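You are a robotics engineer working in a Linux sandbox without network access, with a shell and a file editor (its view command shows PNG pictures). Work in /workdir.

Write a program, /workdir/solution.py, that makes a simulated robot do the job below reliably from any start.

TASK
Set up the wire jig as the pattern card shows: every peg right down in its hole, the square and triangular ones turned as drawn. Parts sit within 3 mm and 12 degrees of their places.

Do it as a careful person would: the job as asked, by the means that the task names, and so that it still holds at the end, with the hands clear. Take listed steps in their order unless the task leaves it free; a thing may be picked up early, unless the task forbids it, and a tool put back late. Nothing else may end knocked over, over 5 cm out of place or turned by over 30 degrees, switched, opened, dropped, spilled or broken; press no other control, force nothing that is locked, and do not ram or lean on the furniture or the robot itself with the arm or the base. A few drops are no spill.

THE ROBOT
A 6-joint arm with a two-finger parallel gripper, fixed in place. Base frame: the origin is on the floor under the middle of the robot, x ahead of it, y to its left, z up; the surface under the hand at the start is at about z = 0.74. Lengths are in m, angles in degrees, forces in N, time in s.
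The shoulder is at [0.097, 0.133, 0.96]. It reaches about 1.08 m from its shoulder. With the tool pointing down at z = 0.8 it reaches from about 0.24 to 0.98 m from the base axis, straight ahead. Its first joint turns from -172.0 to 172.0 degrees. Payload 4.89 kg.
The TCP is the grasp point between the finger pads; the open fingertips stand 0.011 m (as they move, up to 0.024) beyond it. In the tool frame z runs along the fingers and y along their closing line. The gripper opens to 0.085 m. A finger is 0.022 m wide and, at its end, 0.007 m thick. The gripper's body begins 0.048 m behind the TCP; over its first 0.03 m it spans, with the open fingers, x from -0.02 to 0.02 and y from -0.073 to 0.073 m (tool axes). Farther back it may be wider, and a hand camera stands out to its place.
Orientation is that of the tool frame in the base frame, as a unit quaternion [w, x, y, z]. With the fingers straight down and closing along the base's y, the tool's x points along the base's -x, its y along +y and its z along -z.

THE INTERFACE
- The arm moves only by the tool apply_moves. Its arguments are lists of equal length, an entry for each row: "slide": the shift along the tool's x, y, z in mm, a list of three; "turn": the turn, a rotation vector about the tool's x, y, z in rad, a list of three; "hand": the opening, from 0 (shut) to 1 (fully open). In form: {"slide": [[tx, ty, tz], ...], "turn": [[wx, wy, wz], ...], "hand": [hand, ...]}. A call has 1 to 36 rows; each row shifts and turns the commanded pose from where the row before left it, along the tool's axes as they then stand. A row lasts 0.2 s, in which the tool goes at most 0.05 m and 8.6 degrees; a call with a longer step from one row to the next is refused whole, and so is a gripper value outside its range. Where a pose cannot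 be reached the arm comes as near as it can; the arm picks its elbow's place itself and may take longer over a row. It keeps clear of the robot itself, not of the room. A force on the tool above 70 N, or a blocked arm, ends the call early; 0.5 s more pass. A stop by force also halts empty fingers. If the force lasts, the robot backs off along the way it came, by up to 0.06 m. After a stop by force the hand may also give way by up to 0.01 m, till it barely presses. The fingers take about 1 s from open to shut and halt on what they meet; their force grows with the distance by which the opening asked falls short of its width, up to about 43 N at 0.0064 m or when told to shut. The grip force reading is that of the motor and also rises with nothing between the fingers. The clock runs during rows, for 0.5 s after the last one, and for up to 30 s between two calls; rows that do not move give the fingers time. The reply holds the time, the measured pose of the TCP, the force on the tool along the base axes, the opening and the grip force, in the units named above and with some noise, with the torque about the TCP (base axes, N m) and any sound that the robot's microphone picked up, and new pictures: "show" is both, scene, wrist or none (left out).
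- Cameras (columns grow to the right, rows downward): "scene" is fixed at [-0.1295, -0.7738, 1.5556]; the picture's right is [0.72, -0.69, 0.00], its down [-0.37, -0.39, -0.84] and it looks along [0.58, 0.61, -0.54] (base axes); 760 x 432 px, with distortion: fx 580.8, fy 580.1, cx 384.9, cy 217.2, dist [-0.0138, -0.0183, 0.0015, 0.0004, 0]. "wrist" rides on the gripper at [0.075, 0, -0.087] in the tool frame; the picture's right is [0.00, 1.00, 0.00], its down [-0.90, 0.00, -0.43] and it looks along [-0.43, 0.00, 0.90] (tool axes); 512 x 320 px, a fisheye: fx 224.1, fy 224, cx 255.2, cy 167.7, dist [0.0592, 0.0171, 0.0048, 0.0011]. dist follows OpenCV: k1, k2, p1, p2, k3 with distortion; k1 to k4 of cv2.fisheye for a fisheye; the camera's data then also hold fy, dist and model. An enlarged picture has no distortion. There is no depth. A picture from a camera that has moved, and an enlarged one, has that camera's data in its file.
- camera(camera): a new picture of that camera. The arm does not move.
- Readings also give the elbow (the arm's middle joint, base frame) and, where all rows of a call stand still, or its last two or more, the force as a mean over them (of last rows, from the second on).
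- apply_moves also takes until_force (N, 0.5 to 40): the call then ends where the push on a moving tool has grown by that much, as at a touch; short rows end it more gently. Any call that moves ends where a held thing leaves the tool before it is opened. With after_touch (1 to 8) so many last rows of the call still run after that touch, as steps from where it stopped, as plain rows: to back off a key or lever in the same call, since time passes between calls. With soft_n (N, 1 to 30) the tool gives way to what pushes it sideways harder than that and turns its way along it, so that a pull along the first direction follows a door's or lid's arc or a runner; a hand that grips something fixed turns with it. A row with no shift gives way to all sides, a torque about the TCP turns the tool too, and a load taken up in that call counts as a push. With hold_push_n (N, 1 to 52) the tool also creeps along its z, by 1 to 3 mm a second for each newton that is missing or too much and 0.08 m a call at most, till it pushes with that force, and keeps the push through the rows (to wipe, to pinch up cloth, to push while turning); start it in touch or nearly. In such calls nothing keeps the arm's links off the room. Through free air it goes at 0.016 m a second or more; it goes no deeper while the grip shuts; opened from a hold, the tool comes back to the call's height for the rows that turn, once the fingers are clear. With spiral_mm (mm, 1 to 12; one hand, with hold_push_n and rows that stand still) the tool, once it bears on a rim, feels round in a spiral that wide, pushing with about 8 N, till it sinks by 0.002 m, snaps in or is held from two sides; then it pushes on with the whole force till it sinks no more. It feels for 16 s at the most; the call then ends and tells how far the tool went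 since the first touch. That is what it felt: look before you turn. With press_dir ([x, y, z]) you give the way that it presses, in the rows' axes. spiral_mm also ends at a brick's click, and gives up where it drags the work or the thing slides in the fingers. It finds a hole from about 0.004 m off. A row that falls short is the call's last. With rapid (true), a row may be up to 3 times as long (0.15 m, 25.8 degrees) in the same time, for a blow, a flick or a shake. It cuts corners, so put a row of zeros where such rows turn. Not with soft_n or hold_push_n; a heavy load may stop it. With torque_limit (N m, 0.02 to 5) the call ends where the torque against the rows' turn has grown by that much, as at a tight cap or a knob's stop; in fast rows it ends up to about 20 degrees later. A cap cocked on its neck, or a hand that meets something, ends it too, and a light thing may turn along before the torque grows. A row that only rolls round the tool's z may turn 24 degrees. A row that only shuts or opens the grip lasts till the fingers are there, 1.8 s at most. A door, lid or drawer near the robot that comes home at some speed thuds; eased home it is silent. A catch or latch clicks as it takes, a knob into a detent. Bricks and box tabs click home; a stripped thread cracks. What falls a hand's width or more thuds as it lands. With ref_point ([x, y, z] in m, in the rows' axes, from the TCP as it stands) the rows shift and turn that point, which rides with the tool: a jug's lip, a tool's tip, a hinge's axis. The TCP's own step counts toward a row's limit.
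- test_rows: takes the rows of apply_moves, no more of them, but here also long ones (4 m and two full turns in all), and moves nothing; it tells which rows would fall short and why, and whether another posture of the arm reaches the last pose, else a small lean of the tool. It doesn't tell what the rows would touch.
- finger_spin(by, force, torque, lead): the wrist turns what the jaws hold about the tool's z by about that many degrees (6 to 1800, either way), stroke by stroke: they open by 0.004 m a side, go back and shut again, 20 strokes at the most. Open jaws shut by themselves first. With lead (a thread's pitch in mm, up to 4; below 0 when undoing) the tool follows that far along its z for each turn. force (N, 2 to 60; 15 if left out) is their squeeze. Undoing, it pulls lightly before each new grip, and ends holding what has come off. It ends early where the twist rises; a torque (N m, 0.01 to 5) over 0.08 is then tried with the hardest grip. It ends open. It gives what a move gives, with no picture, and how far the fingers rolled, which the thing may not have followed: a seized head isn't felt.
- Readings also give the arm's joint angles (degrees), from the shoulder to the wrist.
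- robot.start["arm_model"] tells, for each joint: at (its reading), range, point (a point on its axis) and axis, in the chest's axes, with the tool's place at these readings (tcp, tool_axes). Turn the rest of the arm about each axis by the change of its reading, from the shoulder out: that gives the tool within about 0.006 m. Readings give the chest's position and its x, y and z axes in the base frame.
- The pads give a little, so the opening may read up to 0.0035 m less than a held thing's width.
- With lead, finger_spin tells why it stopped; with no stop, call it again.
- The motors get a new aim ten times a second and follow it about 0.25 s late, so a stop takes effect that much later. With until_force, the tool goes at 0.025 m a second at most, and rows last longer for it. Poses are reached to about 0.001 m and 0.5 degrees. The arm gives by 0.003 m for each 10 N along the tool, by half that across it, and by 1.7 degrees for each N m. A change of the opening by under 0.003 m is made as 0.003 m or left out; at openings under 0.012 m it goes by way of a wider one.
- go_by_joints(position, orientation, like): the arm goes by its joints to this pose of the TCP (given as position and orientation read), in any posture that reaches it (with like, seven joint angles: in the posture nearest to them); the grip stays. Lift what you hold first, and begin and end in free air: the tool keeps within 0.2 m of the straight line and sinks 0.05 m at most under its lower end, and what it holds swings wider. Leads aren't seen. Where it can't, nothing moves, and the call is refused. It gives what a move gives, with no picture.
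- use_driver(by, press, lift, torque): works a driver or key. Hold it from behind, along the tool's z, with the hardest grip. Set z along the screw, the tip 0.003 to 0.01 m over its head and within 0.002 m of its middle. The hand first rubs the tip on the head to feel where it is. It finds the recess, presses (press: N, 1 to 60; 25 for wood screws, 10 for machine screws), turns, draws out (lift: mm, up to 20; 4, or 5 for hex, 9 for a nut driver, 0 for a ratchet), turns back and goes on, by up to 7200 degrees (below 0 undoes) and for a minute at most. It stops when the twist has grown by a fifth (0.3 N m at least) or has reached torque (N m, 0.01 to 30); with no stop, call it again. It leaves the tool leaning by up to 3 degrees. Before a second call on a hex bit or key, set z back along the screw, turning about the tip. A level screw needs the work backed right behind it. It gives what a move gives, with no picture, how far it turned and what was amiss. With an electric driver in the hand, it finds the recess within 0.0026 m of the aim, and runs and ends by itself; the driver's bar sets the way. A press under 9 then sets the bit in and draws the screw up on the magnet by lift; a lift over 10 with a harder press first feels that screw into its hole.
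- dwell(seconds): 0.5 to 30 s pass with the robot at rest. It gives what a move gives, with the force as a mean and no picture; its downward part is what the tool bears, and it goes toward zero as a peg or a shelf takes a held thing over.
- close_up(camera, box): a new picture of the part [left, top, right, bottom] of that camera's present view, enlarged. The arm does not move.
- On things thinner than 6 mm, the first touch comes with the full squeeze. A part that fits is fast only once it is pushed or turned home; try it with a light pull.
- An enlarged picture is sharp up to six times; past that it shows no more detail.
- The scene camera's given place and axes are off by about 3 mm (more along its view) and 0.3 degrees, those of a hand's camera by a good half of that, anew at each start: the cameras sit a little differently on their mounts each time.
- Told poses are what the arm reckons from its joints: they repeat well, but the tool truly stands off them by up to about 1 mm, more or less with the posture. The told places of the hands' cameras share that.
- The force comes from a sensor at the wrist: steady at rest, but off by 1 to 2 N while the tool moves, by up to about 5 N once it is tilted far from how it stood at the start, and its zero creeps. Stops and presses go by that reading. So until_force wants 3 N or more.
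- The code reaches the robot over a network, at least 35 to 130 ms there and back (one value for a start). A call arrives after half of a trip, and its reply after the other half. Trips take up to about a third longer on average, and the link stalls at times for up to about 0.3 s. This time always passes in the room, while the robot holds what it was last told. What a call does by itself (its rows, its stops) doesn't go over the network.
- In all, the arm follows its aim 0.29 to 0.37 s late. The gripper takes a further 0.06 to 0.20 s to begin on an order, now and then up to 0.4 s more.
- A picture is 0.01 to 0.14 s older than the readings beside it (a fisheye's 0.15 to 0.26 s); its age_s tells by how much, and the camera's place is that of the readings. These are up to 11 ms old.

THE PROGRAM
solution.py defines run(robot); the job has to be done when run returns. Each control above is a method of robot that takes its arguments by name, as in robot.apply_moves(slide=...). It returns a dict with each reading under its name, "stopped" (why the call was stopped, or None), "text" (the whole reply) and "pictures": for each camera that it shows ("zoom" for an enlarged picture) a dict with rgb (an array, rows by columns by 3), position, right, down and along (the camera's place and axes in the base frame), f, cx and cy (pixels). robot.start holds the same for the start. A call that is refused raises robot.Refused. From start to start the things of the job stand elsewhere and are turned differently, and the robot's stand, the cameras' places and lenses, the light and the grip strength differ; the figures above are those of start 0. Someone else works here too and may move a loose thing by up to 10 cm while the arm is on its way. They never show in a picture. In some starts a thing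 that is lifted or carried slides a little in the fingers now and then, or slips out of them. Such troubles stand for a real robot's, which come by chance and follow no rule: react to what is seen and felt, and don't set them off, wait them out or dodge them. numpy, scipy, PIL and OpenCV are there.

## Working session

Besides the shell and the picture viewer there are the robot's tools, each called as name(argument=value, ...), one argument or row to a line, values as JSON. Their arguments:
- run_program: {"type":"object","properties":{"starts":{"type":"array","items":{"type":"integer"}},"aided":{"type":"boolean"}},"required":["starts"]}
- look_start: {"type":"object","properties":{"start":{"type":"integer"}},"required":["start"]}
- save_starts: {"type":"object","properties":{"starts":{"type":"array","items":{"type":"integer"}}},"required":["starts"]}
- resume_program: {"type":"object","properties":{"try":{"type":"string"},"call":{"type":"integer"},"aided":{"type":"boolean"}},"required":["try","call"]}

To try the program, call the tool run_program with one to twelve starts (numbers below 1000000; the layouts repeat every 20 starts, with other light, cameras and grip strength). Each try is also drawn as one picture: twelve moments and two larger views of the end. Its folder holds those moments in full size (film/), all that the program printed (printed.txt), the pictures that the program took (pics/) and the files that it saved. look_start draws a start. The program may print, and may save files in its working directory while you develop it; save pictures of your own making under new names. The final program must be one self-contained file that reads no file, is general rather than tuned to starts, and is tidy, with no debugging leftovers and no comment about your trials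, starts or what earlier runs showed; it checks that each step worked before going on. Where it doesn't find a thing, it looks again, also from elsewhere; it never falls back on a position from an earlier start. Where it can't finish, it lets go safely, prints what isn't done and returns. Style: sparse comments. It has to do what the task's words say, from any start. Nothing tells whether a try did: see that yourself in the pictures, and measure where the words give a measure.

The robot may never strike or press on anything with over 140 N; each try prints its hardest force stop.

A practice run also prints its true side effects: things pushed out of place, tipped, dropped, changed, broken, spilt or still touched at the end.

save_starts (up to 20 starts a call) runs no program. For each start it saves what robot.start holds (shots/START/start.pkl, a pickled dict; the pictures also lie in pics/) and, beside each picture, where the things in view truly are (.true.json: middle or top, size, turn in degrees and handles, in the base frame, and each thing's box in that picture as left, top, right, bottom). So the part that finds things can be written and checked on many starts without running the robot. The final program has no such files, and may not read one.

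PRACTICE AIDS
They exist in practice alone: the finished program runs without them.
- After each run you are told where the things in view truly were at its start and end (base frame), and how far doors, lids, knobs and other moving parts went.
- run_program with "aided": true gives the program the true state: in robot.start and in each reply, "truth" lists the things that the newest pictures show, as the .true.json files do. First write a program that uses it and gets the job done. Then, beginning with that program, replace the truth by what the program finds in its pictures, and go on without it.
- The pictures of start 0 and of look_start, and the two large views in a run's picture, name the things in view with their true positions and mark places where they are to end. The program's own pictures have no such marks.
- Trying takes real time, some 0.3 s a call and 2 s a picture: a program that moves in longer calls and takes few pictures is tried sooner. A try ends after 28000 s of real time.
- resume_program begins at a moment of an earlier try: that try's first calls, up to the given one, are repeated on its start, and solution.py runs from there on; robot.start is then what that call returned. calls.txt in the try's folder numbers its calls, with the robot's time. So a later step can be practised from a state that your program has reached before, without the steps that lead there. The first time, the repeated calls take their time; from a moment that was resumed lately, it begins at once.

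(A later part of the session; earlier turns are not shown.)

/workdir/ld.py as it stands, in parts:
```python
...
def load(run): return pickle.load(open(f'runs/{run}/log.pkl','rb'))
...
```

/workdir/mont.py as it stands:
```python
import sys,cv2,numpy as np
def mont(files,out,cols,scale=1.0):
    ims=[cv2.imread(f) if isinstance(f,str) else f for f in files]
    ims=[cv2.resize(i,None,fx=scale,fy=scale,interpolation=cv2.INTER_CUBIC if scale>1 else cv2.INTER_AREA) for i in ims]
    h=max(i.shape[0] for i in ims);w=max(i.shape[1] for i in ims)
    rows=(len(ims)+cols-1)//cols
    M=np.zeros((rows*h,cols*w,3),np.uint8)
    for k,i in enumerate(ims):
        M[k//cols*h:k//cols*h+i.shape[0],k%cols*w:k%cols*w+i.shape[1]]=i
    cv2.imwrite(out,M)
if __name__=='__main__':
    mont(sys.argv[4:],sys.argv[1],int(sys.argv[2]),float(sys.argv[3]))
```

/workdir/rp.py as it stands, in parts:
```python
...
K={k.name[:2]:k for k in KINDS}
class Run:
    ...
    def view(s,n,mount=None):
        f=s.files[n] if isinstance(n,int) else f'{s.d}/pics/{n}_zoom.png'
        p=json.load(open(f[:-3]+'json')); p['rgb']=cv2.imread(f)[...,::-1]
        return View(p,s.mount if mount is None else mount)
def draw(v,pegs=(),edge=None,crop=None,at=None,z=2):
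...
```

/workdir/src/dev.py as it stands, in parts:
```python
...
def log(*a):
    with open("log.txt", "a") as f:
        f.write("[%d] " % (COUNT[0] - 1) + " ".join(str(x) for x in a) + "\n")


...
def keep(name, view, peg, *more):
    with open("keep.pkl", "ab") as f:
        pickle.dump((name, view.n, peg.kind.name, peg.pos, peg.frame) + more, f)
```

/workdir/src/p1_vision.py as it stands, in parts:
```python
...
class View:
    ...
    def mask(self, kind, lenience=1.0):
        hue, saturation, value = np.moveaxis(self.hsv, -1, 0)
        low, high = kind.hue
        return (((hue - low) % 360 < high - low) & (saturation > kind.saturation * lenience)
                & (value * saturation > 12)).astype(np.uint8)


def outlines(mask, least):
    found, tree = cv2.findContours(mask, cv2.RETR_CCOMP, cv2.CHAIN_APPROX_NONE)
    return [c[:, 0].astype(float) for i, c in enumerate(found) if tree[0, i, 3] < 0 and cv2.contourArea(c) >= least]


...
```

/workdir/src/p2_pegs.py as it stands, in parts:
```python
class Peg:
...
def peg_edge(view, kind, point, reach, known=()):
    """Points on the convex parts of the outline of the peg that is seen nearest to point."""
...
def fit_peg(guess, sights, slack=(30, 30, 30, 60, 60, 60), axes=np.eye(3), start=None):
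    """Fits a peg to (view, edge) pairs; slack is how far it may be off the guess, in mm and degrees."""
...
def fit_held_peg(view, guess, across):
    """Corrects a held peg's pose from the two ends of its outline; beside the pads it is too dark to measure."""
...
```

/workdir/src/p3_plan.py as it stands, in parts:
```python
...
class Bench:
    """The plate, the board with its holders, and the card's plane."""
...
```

View /workdir/v/a.png

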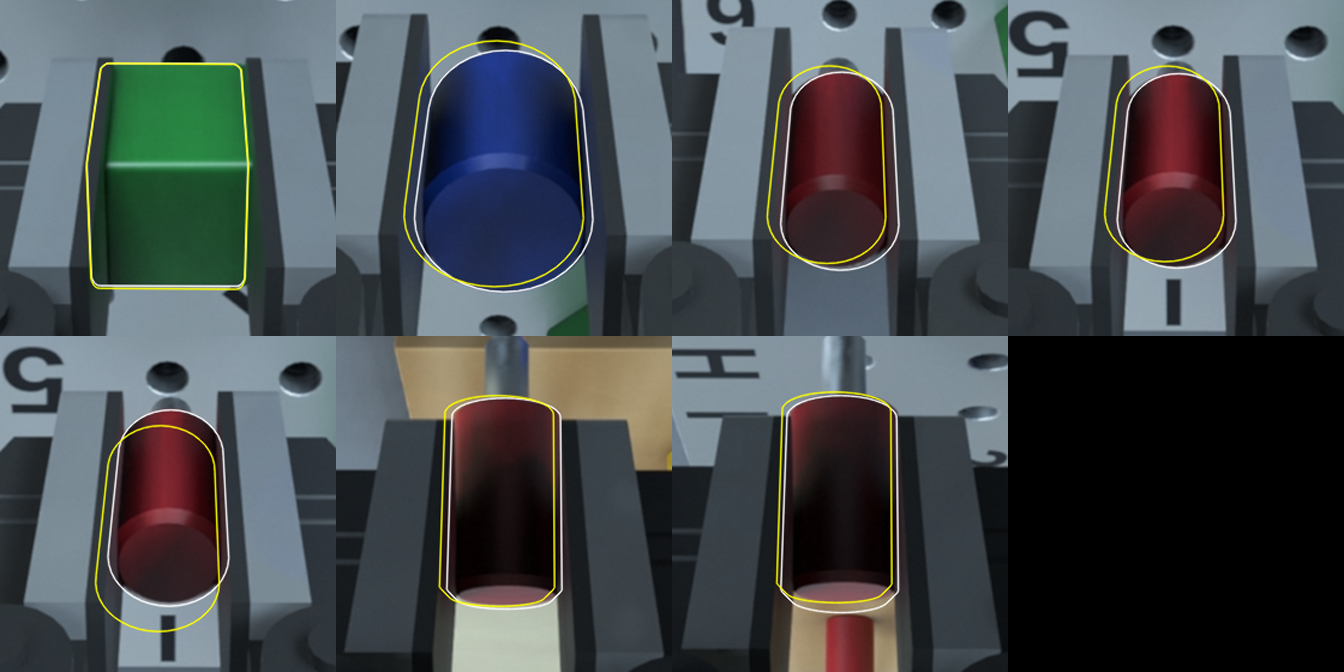

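run_program(
  starts=[0,13,18,17],
)

```text
start 0: the program ran to its end; ended at 627 s after 477 calls; force stops 0; side effects: none; picture: runs/007_start0/film.png
truly, at the start (base frame, m): large round peg middle [0.675, -0.26, 0.769], turned -90.0 degrees; medium round peg middle [0.675, 0.13, 0.769], turned -90.0 degrees; medium round peg middle [0.74, -0.179, 0.767], turned -117.0 degrees; medium round peg middle [0.62, 0.23, 0.769], turned -90.0 degrees; square peg middle [0.62, 0.13, 0.769], turned -45.0 degrees; square peg middle [0.668, -0.368, 0.767], turned -153.0 degrees; triangular peg middle [0.672, 0.178, 0.769], turned -60.0 degrees; small round peg middle [0.624, -0.174, 0.767], turned 47.0 degrees; small round peg middle [0.73, 0.13, 0.769], turned -90.0 degrees; small round peg middle [0.62, -0.26, 0.769], turned -90.0 degrees; small round peg middle [0.62, 0.18, 0.769], turned -90.0 degrees; small round peg middle [0.73, -0.26, 0.769], turned -90.0 degrees; small round peg middle [0.675, 0.23, 0.769], turned -90.0 degrees; steel peg plate middle [0.675, -0.04, 0.76], turned -90.0 degrees; grey project board middle [0.675, -0.04, 0.752], turned -90.0 degrees; pattern card middle [0.947, -0.04, 0.873], turned -90.0 degrees
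truly, at the end (base frame, m): large round peg middle [0.675, -0.04, 0.773], turned -90.0 degrees; medium round peg middle [0.729, -0.04, 0.773], turned -112.0 degrees; medium round peg middle [0.657, -0.094, 0.773], turned -28.0 degrees; medium round peg middle [0.657, 0.014, 0.773], turned -90.0 degrees; square peg middle [0.711, -0.004, 0.773], turned 0.0 degrees; square peg middle [0.711, -0.076, 0.773], turned -180.0 degrees; triangular peg middle [0.617, -0.04, 0.773], turned -89.0 degrees; small round peg middle [0.693, -0.112, 0.773], turned 137.0 degrees; small round peg middle [0.621, -0.076, 0.773], turned -60.0 degrees; small round peg middle [0.729, -0.112, 0.773], turned -90.0 degrees; small round peg middle [0.729, 0.032, 0.773], turned -90.0 degrees; small round peg middle [0.621, -0.004, 0.773], turned -78.0 degrees; small round peg middle [0.693, 0.032, 0.773], turned -90.0 degrees; steel peg plate middle [0.675, -0.04, 0.76], turned -90.0 degrees; grey project board middle [0.675, -0.04, 0.752], turned -90.0 degrees; pattern card middle [0.947, -0.04, 0.873], turned -90.0 degrees
Looking again: the peg has left the fingers
Not done: no peg in E1

start 13: the program ran to its end; ended at 551 s after 438 calls; force stops 0; side effects: none; picture: runs/007_start13/film.png
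truly, at the start (base frame, m): large round peg middle [0.625, -0.26, 0.769], turned -90.0 degrees; medium round peg middle [0.625, 0.13, 0.769], turned -90.0 degrees; medium round peg middle [0.726, -0.177, 0.767], turned -139.0 degrees; medium round peg middle [0.57, 0.23, 0.769], turned -90.0 degrees; square peg middle [0.574, 0.074, 0.76], turned 174.0 degrees; square peg middle [0.631, -0.345, 0.767], turned 116.0 degrees; triangular peg middle [0.622, 0.178, 0.769], turned -60.0 degrees; small round peg middle [0.57, -0.21, 0.769], turned -90.0 degrees; small round peg middle [0.68, 0.13, 0.769], turned -90.0 degrees; small round peg middle [0.57, -0.26, 0.769], turned -90.0 degrees; small round peg middle [0.57, 0.18, 0.769], turned -90.0 degrees; small round peg middle [0.68, -0.26, 0.769], turned -90.0 degrees; small round peg middle [0.625, 0.23, 0.769], turned -90.0 degrees; steel peg plate middle [0.625, -0.04, 0.76], turned -90.0 degrees
truly, at the end (base frame, m): large round peg middle [0.625, -0.04, 0.773], turned -90.0 degrees; medium round peg middle [0.607, -0.094, 0.773], turned -101.0 degrees; medium round peg middle [0.679, -0.04, 0.773], turned -139.0 degrees; medium round peg middle [0.607, 0.014, 0.773], turned -101.0 degrees; square peg middle [0.661, -0.004, 0.773], turned -91.0 degrees; square peg middle [0.661, -0.076, 0.773], turned 90.0 degrees; triangular peg middle [0.567, -0.04, 0.773], turned -90.0 degrees; small round peg middle [0.571, -0.076, 0.773], turned -60.0 degrees; small round peg middle [0.571, -0.004, 0.773], turned -120.0 degrees; small round peg middle [0.643, -0.112, 0.773], turned -90.0 degrees; small round peg middle [0.679, 0.032, 0.773], turned -90.0 degrees; small round peg middle [0.679, -0.112, 0.773],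 turned -90.0 degrees; small round peg middle [0.643, 0.032, 0.773], turned -90.0 degrees; steel peg plate middle [0.625, -0.04, 0.76], turned -90.0 degrees; grey project board middle [0.625, -0.04, 0.752], turned -90.0 degrees; pattern card middle [0.899, -0.035, 0.873], turned -90.0 degrees
Not done: no peg in E1

start 18: the program ran to its end; ended at 480 s after 378 calls; force stops 0; side effects: none; picture: runs/007_start18/film.png
truly, at the start (base frame, m): large round peg middle [0.675, -0.31, 0.769], turned -90.0 degrees; medium round peg middle [0.675, 0.08, 0.769], turned -90.0 degrees; medium round peg middle [0.805, -0.253, 0.767], turned -22.0 degrees; medium round peg middle [0.62, 0.18, 0.769], turned -90.0 degrees; square peg middle [0.62, 0.08, 0.769], turned -45.0 degrees; square peg middle [0.675, -0.36, 0.769], turned -45.0 degrees; triangular peg middle [0.672, 0.129, 0.769], turned -60.0 degrees; small round peg middle [0.651, -0.212, 0.767], turned 11.0 degrees; small round peg middle [0.708, 0.028, 0.758], turned 1.0 degrees; small round peg middle [0.62, -0.31, 0.769], turned -90.0 degrees; small round peg middle [0.62, 0.13, 0.769], turned -90.0 degrees; small round peg middle [0.73, -0.31, 0.769], turned -90.0 degrees; small round peg middle [0.675, 0.18, 0.769], turned -90.0 degrees; steel peg plate middle [0.675, -0.09, 0.76], turned -90.0 degrees; grey project board middle [0.675, -0.09, 0.752], turned -90.0 degrees; pattern card middle [0.947, -0.09, 0.873], turned -90.0 degrees
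truly, at the end (base frame, m): large round peg middle [0.675, -0.09, 0.773], turned -60.0 degrees; medium round peg middle [0.657, -0.143, 0.773], turned -90.0 degrees; medium round peg middle [0.729, -0.09, 0.773], turned -21.0 degrees; medium round peg middle [0.657, -0.036, 0.773], turned -90.0 degrees; square peg middle [0.711, -0.053, 0.773], turned -90.0 degrees; square peg middle [0.711, -0.126, 0.773], turned 0.0 degrees; triangular peg middle [0.618, -0.089, 0.773], turned -90.0 degrees; small round peg middle [0.693, -0.161, 0.773], turned 11.0 degrees; small round peg middle [0.621, -0.126, 0.773], turned 52.0 degrees; small round peg middle [0.729, -0.161, 0.773], turned -90.0 degrees; small round peg middle [0.729, -0.018, 0.773], turned -90.0 degrees; small round peg middle [0.621, -0.053, 0.773], turned -120.0 degrees; small round peg middle [0.693, -0.017, 0.773], turned -89.0 degrees; steel peg plate middle [0.675, -0.09, 0.76], turned -90.0 degrees; grey project board middle [0.675, -0.09, 0.752], turned -90.0 degrees; pattern card middle [0.947, -0.09, 0.873], turned -90.0 degrees
Done: all 13 pegs are in their holes.

start 17: the program ran to its end; ended at 129 s after 88 calls; force stops 0; side effects: none; picture: runs/007_start17/film.png
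truly, at the start (base frame, m): large round peg middle [0.675, -0.21, 0.769], turned -90.0 degrees; medium round peg middle [0.675, 0.18, 0.769], turned -90.0 degrees; medium round peg middle [0.776, -0.163, 0.761], turned -83.0 degrees; medium round peg middle [0.62, 0.28, 0.769], turned -90.0 degrees; square peg middle [0.62, 0.18, 0.769], turned -45.0 degrees; square peg middle [0.683, -0.329, 0.767], turned 156.0 degrees; triangular peg middle [0.672, 0.229, 0.769], turned -60.0 degrees; small round peg middle [0.648, -0.112, 0.758], turned 2.0 degrees; small round peg middle [0.73, 0.18, 0.769], turned -90.0 degrees; small round peg middle [0.62, -0.21, 0.769], turned -90.0 degrees; small round peg middle [0.62, 0.23, 0.769], turned -90.0 degrees; small round peg middle [0.73, -0.21, 0.769], turned -90.0 degrees; small round peg middle [0.675, 0.28, 0.769], turned -90.0 degrees; steel peg plate middle [0.675, 0.01, 0.76], turned -90.0 degrees; grey project board middle [0.675, 0.01, 0.752], turned -90.0 degrees
truly, at the end (base frame, m): large round peg middle [0.675, -0.21, 0.769], turned -90.0 degrees; medium round peg middle [0.675, 0.18, 0.769], turned -90.0 degrees; medium round peg middle [0.55, 0.021, 0.761], turned 90.0 degrees; medium round peg middle [0.62, 0.28, 0.769], turned -90.0 degrees; square peg middle [0.62, 0.18, 0.769], turned -45.0 degrees; square peg middle [0.711, -0.026, 0.773], turned -180.0 degrees; triangular peg middle [0.672, 0.229, 0.769], turned -60.0 degrees; small round peg middle [0.648, -0.112, 0.758], turned 2.0 degrees; small round peg middle [0.73, 0.18, 0.769], turned -90.0 degrees; small round peg middle [0.62, -0.21, 0.769], turned -90.0 degrees; small round peg middle [0.62, 0.23, 0.769], turned -90.0 degrees;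 small round peg middle [0.73, -0.21, 0.769], turned -90.0 degrees; small round peg middle [0.675, 0.28, 0.769], turned -90.0 degrees; steel peg plate middle [0.675, 0.01, 0.76], turned -90.0 degrees; grey project board middle [0.675, 0.01, 0.752], turned -90.0 degrees; pattern card middle [0.947, 0.01, 0.873], turned -90.0 degrees
Looking again: the arm did not get where it was sent
Stopped: the arm did not get where it was sent
Not done: no peg in E4, E1, C6, E7, H3, B3, I7, A7, I5, A5, G1, C1
```

```bash
cd /workdir; tail -32 runs/007_start17/log.txt | cut -c1-200; echo; grep -h "E1" runs/007_start{0,13,18}/log.txt | grep seated | head -14; grep -B12 -A3 "survey" runs/007_start0/log.txt | sed -n 17,34p | cut -c1-200
```

```text
[18]    apply 5 {} [ 781.1 -161.9  847.6] 0.0175 None
[18]    apply 11 {} [554.9  20.6 849.7] 0.0175 None
[18]    apply 10 {'until_force': 5} [554.1  20.4 802. ] 0.0175 None
[18]    apply 12 {'until_force': 5} [554.4  20.7 779.6] 0.0175 None
[18]    apply 1 {} [554.4  20.8 778.4] 0.0305 None
[18]    apply 5 {} [554.8  20.4 849.7] 0.0305 None
[18]    apply 15 {} [572.9 -58.4 849.2] 0.0305 None
[19]    apply 4 {} [572.8  21.6 849. ] 0.0305 None
[20] peg medium round [554.2  22.3 760.4] lean 88.3 pin -89 face 144.4 agree 0.97
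[20]   plan grip yaw -89 tilt 40 place yaw -90 tilt -50 B3 gap 30.0
[20]    apply 18 {} [553.3  37.3 849.1] 0.0305 None
[20]    apply 1 {} [553.3  37.4 849. ] 0.0305 None
[20]    apply 1 {} [554.   38.1 848.9] 0.0305 None
[20]    apply 1 {} [554.   38.1 848.9] 0.0305 None
[20]    apply 13 {'until_force': 5} [553.2  36.9 785. ] 0.0305 None
[20]    apply 6 {'until_force': 5} [553.5  37.4 777.9] 0.03 None
[20]   floor felt at -0.4
[20]    apply 1 {} [553.5  37.5 777.9] 0.0305 None
[20]    apply 1 {} [553.6  37.5 778.4] 0.0175 None
[20]   grip gap 17.5 of 18.0 [-0.6  0.  22.9]
[20]    apply 5 {} [553.   37.2 846.9] 0.0175 None
[20]    apply 19 {} [657.6  46.8 846.5] 0.0175 None
[21]   in hand [ 14.29  -0.35 -10.31] pin 47.6
[21]    apply 7 {} [658.1  46.  800.6] 0.0175 None
[21]    apply 4 {} [658.   47.9 837.8] 0.0175 None
[21]    apply 1 {} [658.2  48.1 848.6] 0.0175 None
[21]    apply 19 {} [555.5  21.3 848.4] 0.0175 None
[21]    apply 11 {'until_force': 5} [555.7  21.1 797.4] 0.0175 None
[21]    apply 12 {'until_force': 5} [555.9  21.  787.3] 0.0175 stopped in row 8: the force on the tool changed by as much as was asked; the commanded pose now lies on the row's line, as far along as t
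[21]    apply 1 {} [555.9  21.  787.3] 0.0295 None
[21]    apply 5 {} [555.3  21.2 848.2] 0.0295 None
[21]    apply 4 {} [574.3  10.9 998.2] 0.0295 None

[36]   seated? E1 [ 0.   0.1 -0.1] lean 1.0 turn -0.2 agree 1.00
[70]   seated? E1 [ 0.1 -0.  -0.2] lean 0.7 turn -0.4 agree 0.52
[77]   seated? E1 [0.1 0.1 0. ] lean 1.9 turn -0.1 agree 0.88
[91]   seated? E1 [ 0.1  0.  -0.1] lean 0.9 turn 0.9 agree 0.51
[96]   seated? E1 [ 0.   0.1 -0.1] lean 1.5 turn 1.1 agree 0.88
[98]   seated? E1 [ 0.1  0.  -0.2] lean 0.5 turn 1.0 agree 0.50
[106]   seated? E1 [0.  0.1 0.1] lean 1.7 turn 1.0 agree 0.89
[108]   seated? E1 [ 0.1  0.1 -0.2] lean 1.2 turn 1.1 agree 0.54
[116]   seated? E1 [ 0.   0.1 -0. ] lean 1.5 turn 1.0 agree 0.89
[118]   seated? E1 [ 0.1  0.1 -0.1] lean 0.9 turn 1.0 agree 0.51
[126]   seated? E1 [ 0.   0.1 -0. ] lean 1.5 turn 1.0 agree 0.89
[128]   seated? E1 [ 0.1  0.1 -0.1] lean 1.0 turn 1.2 agree 0.51
[38]   seated? E1 [ 0.   0.2 -0.4] lean 1.2 turn 0.0 agree 1.00
[80]   seated? E1 [-0.   0.  -0.3] lean 0.5 turn -0.1 agree 0.53
--
[70]   seated? I5 [ 0.6 -0.1  0. ] lean 2.5 turn 2.9 agree 0.87
[70]   seated? E4 [-0.1  0.2 -0.5] lean 1.1 turn 14.6 agree 0.55
[70]   seated? E1 [ 0.1 -0.  -0.2] lean 0.7 turn -0.4 agree 0.52
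[70]   seated? C6 [ 0.1  0.3 -0.1] lean 1.7 turn 1.3 agree 0.91
[70]   seated? B3 [ 0.1 -0.3  0. ] lean 1.2 turn 1.3 agree 0.86
[70]   seated? E7 [-0.  -0.3  0.2] lean 2.3 turn 3.3 agree 0.88
[70]   seated? A5 [0.6 0.4 0.2] lean 2.8 turn 3.3 agree 0.84
[70]   seated? I7 [ 0.  -0.1  0.2] lean 2.1 turn 2.3 agree 0.96
[70]   seated? A7 [-0.  -0.   0.2] lean 2.6 turn 7.0 agree 0.88
[70]    apply 10 {} [ 717.4  229.4 1031.1] 0.0 None
[71]    apply 9 {} [ 716.9  -40.9 1030.9] 0.0 None
[72]    apply 9 {} [ 715.7 -311.3 1031. ] 0.0 None
[73] survey 4 [('la', 677, -40), ('tr', 622, -40), ('sm', 688, -151), ('sm', 731, 130)]
[73]    apply 8 {} [ 695.5 -120.9  849.2] 0.0 None
[74]    apply 4 {} [695.3 -40.7 849.2] 0.0 None
[75] peg large round [677.6 -39.7 776.5] lean 10.1 pin 10 face -4.4 agree 0.64
--
```

```bash
cd /workdir && cat > ins.py <<'EOF'
import sys,re
for d in sys.argv[1:]:
    print(d); row=''
    for l in open(f'runs/{d}/log.txt'):
        l=re.sub(r'\s+',' ',l.strip()); n,l=l.split('] ',1) if '] ' in l else ('',l)
        l=l.replace('[ ','[')
        if l.startswith('peg'): print(row); w=l.split(); row=n+'] '+w[1][:2]+' '+re.search(r'\[.*?\]',l)[0]+' L'+re.search(r'lean (\S+)',l)[1]+' a'+w[-1]
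        elif l.startswith('plan'): w=l.split(); row+=f' g{w[3]}/{w[5]} p{w[8]}/{w[10]} {w[11]}'
        elif l.startswith('floor'): row+=' fl'+l.split()[-1]
        elif l.startswith('in hand'): row=re.sub(r' h\[[^\]]*\]\S*$','',row)+' h'+re.search(r'\[.*?\]',l)[0]+l.split()[-1]
        elif l.startswith('holes') and ' dn' not in row and ' h[' in row: row+=' o'+re.search(r'\[.*?\]',l)[0]
        elif l.startswith('down'): row+=' dn'+l.split()[-1].strip(']')
        elif l.startswith('spiral'): row+=' sp'+re.search(r'\[.*?\]',l)[0]
        elif l.startswith('seated') and ' ok' not in row: row+=' ok'+l.split(']')[0].split()[-1]+'/'+l.split()[-1]
        elif l.startswith(('survey','examine','no plan')): row+=' | '+l[:12]
    print(row)
EOF
python3 ins.py 007_start0 007_start13 | cut -c1-190
```

```text
007_start0
 | survey 13 [(
[13] sq [669.6 -368.7 770.9] L0.4 a1.00 g-18/0 p-45/0 G6 h[-0.45 -0. -0.25]0.5 o[0.62 -0.56 0.35] dn10.01 sp[-0.43 -0.7 0.51] ok-0.4/1.00
[18] me [741.8 -179.3 770.6] L1.1 a0.91 g-90/0 p0/0 H3 h[-0.9 -0.06 -1.02]3.5 o[-0.04 -0.29 0.74] dn9.44 sp[0.52 0.29 0.64] ok0.3/0.80
[23] sm [625.8 -174.4 771.1] L0.8 a1.00 g-90/0 p0/0 I5 h[-0.88 -0.04 -0.12]3.1 o[0.04 -0.07 0.64] dn9.66 sp[0.97 0.21 0.66] ok0.5/0.76
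[28] la [676.7 -260.8 773.3] L2.9 a0.93 g0/0 p0/0 E4 h[-0.8 -0.05 0.52]1.7 o[-0. 0.01 0.46] dn-0.84 ok-1./0.59
[33] tr [677.2 180.3 773.3] L2.0 a0.99 g-1/0 p-30/0 E1 h[-0.33 -0.03 -0.22]-0.1 o[0.44 -0.34 0.21] dn8.47 sp[0.73 -0.49 -1.03] ok-0.1/1.00
[38] sq [622.1 130.2 773.6] L0.2 a1.00 g-0/0 p45/0 C6 h[0.85 0. 0.6 ]0.2 o[-0.83 0. 0.36] dn-0.03 ok-0.6/1.00
[43] me [622.1 230.4 773.9] L4.2 a0.68 g0/0 p0/0 B3 h[-0.12 0.08 0.39]1.9 o[-0.11 0.23 0.57] dn-0.14 ok-0.4/0.79
[48] me [678.2 130.6 773.2] L10.7 a0.64 g23/0 p0/-11 E7 h[1.65 -0.25 -0.45]4.8 o[-0.18 -0.28 0.47] dn sp[-0.5 -0.59 0.2 ] ok-0.3/0.74
[53] sm [677. 230.4 773.6] L1.0 a1.00 g0/0 p0/0 A5 h[-0.38 0.16 0.07]2.0 o[-0.22 0.18 0.65] dn7.38 sp[2. 0.62 -0.42] ok0.6/0.84
[58] sm [622.2 -260.5 772.8] L0.5 a0.97 g0/0 p0/0 I7 h[-0.21 -0.24 0.11]1.3 o[-0.17 -0.26 0.55] dn8.34 sp[1.25 0.06 -1.06] ok-0.5/0.88
[63] sm [622.1 180.2 773.6] L1.2 a1.00 g0/0 p0/0 A7 h[0. -0. 0.]0.1 o[-0.42 -0.06 0.58] dn0.13 ok-0.5/0.82
[68] sm [731.8 -260.9 773.8] L1.0 a0.93 g0/0 p30/0 G1 ok-0.1/0.89 | survey 4 [('
[75] la [677.6 -39.7 776.5] L10.1 a0.64 ok-0.2/0.62
[77] tr [623.2 -40. 777.1] L2.4 a0.88 ok0./0.88
[79] sm [689.5 -152.1 756.2] L94.7 a0.78 g88/0 p90/0 None fl0.1
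[81] sm [557.9 -30.2 757.1] L87.1 a0.95 g91/-50 p90/40 C1 fl-0.6 h[1.53 -0.12 1.28]-42.5 o[-0.72 -0.81 1.17] dn8.49 sp[0.84 -0.98 -1.31] ok-0.5/0.57
[86] sm [732.1 130. 773.3] L1.3 a1.00 g0/0 p30/0 G1 h[0.15 0.1 0.31]1.3 o[-0.3 -0.14 0.71] dn7.92 sp[1.3 0.99 -0.58] ok0.6/0.81 | survey 1 [('
[96] tr [622.5 -39.9 778.3] L2.1 a0.88 ok-0.1/0.88 | survey 1 [('
[106] tr [622.8 -40. 777.1] L2.2 a0.90 ok0.1/0.89 | survey 1 [('
[116] tr [622.5 -39.7 777.9] L2.1 a0.88 ok-0./0.89 | survey 1 [('
[126] tr [622.4 -39.5 778.1] L2.2 a0.89 ok-0./0.89
007_start13
 | survey 13 [(
[13] sq [629.3 -344. 771.2] L0.5 a0.93 g-19/0 p-45/0 G6 h[-0.27 -0. 0.04]1.0 o[0.07 -0.29 -0.08] dn ok-0.6/0.65
[18] sq [571.3 70.4 759.5] L90.2 a0.86 g84/0 p90/-0 None fl-0.7
[20] sq [500.3 -48.4 760.1] L88.7 a0.97 g-90/-50 p-45/40 C6 fl-0.0 h[0.71 0. 0.39]-40.0 o[0. 0. 0.] dn8.26 sp[2.19 -1.03 -1.34] ok-0.5/0.64
[25] me [723.9 -175.8 771.3] L2.0 a0.89 g0/0 p0/0 E7 h[-0.63 0.48 0.34]2.9 o[0.53 -0.03 -0.34] dn9.67 sp[-0.56 -0.43 0.07] ok-0.5/0.71
[30] la [623.1 -258.8 773.9] L2.0 a0.92 g0/0 p0/0 E4 h[-0.46 0.43 0.96]1.4 o[-0. 0.05 0.09] dn-0.67 ok-0.8/0.75
[35] tr [623.1 181.1 773.9] L2.6 a0.95 g0/0 p-30/0 E1 h[0.19 -0.64 0.39]1.4 o[-0.17 -0.02 0.24] dn-0.24 ok-0.4/1.00
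[40] me [568.9 231.3 773.9] L11.3 a0.56 g11/0 p0/-11 B3 h[1.91 0.58 -0.41]5.1 o[-0.02 -0.24 -0.17] dn2.04 ok-0.4/0.70
[45] me [624.9 131.4 772.8] L14.6 a0.59 g7/0 p0/-15 H3 h[1.18 0.51 2.45]10.6 o[0.09 -0.06 0.19] dn6.46 sp[2.83 -0.83 -0.64] ok-0.2/0.69
[50] sm [623. 231.1 773.7] L1.1 a0.99 g0/0 p0/0 A5 h[-0.08 0.38 0.27]2.2 o[-0.27 -0.04 0.14] dn0.27 ok0.5/0.88
[55] sm [568.3 -258.9 774.1] L1.1 a0.94 g0/0 p0/0 I5 h[-0.09 0.65 0.32]1.9 o[-0.08 -0.1 0.03] dn0.07 ok-0.3/0.96
[60] sm [567.9 181. 774.2] L1.4 a0.96 g0/0 p0/0 A7 h[-0.05 0.55 0.44]2.4 o[0.04 -0.07 0.21] dn9.66 sp[0.68 0.07 0.26] ok-0.2/0.88
[65] sm [568.1 -208.8 773.9] L1.1 a0.94 g0/0 p30/0 G1 h[-0.74 1.53 -0.1 ]1.9 o[-0.12 -0.07 0.24] dn0.34 ok0.2/0.86
[70] sm [678.5 -258.9 773.3] L0.6 a0.95 g0/0 p0/0 I7 h[-0.09 0.59 0.23]1.3 o[-0.13 -0.08 0.65] dn8.58 sp[1.16 0.1 -1.12] ok-0.5/0.91
[75] sm [678. 131.2 773.9] L1.3 a0.99 g0/0 p-30/0 C1 h[0.27 -0.35 0.46]1.7 o[-0.32 0.01 0.42] dn-0.25 ok-0.7/1.00 | survey 1 [('
[85] tr [568.9 -38.9 777.6] L1.9 a0.84 ok0./0.84 | survey 1 [('
[95] tr [568.9 -38.7 777.3] L1.1 a0.84 ok0.2/0.84 | survey 1 [('
[105] tr [568.4 -38.7 778.1] L1.4 a0.84 ok0./0.84 | survey 1 [('
[115] tr [568.7 -38.6 777.7] L1.6 a0.84 ok0.1/0.84
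```

```bash
cd /workdir && cat >> rp.py <<'EOF'
import pickle
def kept(name):
    out=[]; f=open(f'runs/{name}/keep.pkl','rb')
    while True:
        try: out.append(pickle.load(f))
        except EOFError: return out
_i=Run.__init__
def _init(s,name):
    _i(s,name); m=re.search(r'\] yaw (\S+)',s.log)
    if m: s.bench=Bench(s.bench.centre,float(m[1]))
Run.__init__=_init
def maskim(v,k,im,z):
    for o in outlines(v.mask(k),20): cv2.polylines(im,[(o*z+(z-1)/2).astype(np.int32)],True,(0,0,255),1)
    return im
EOF
cat > t1.py <<'EOF'
from rp import *
ims=[]
for run,k,a,p in (('007_start13','me',45,(0.625,0.131,0.773)),('007_start0','me',48,(0.678,0.131,0.773)),('007_start0','la',75,(0.677,-0.04,0.777)),('007_start0','tr',70,(0.622,-0.04,0.777))):
    r=Run(run); p=np.array(p)
    S=[(v,peg_edge(v,K[k],p,0.02)) for v in (r.view(a-1),r.view(a))]
    g=Peg(K[k],p)
    g=fit_peg(g,S,(3,3,3,.1,.1,10))[0]
    for v,e in S: ims.append(draw(v,[g],e,170,z=2 if k!='tr' else 4))
r=Run('007_start17')
for name,n,kn,pos,fr,R in kept('007_start17')[-1:]:
    v=r.view(n); g=Peg(K[kn[:2]],pos,fr); f=fit_held_peg(v,g,R[:,1]); ims.append(cv2.resize(maskim(v,g.kind,draw(v,[f,g],z=1),1),(340,340)))
mont(ims,'v/a.png',5,1)
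EOF
python3 t1.py
```

```text
(no output)
```

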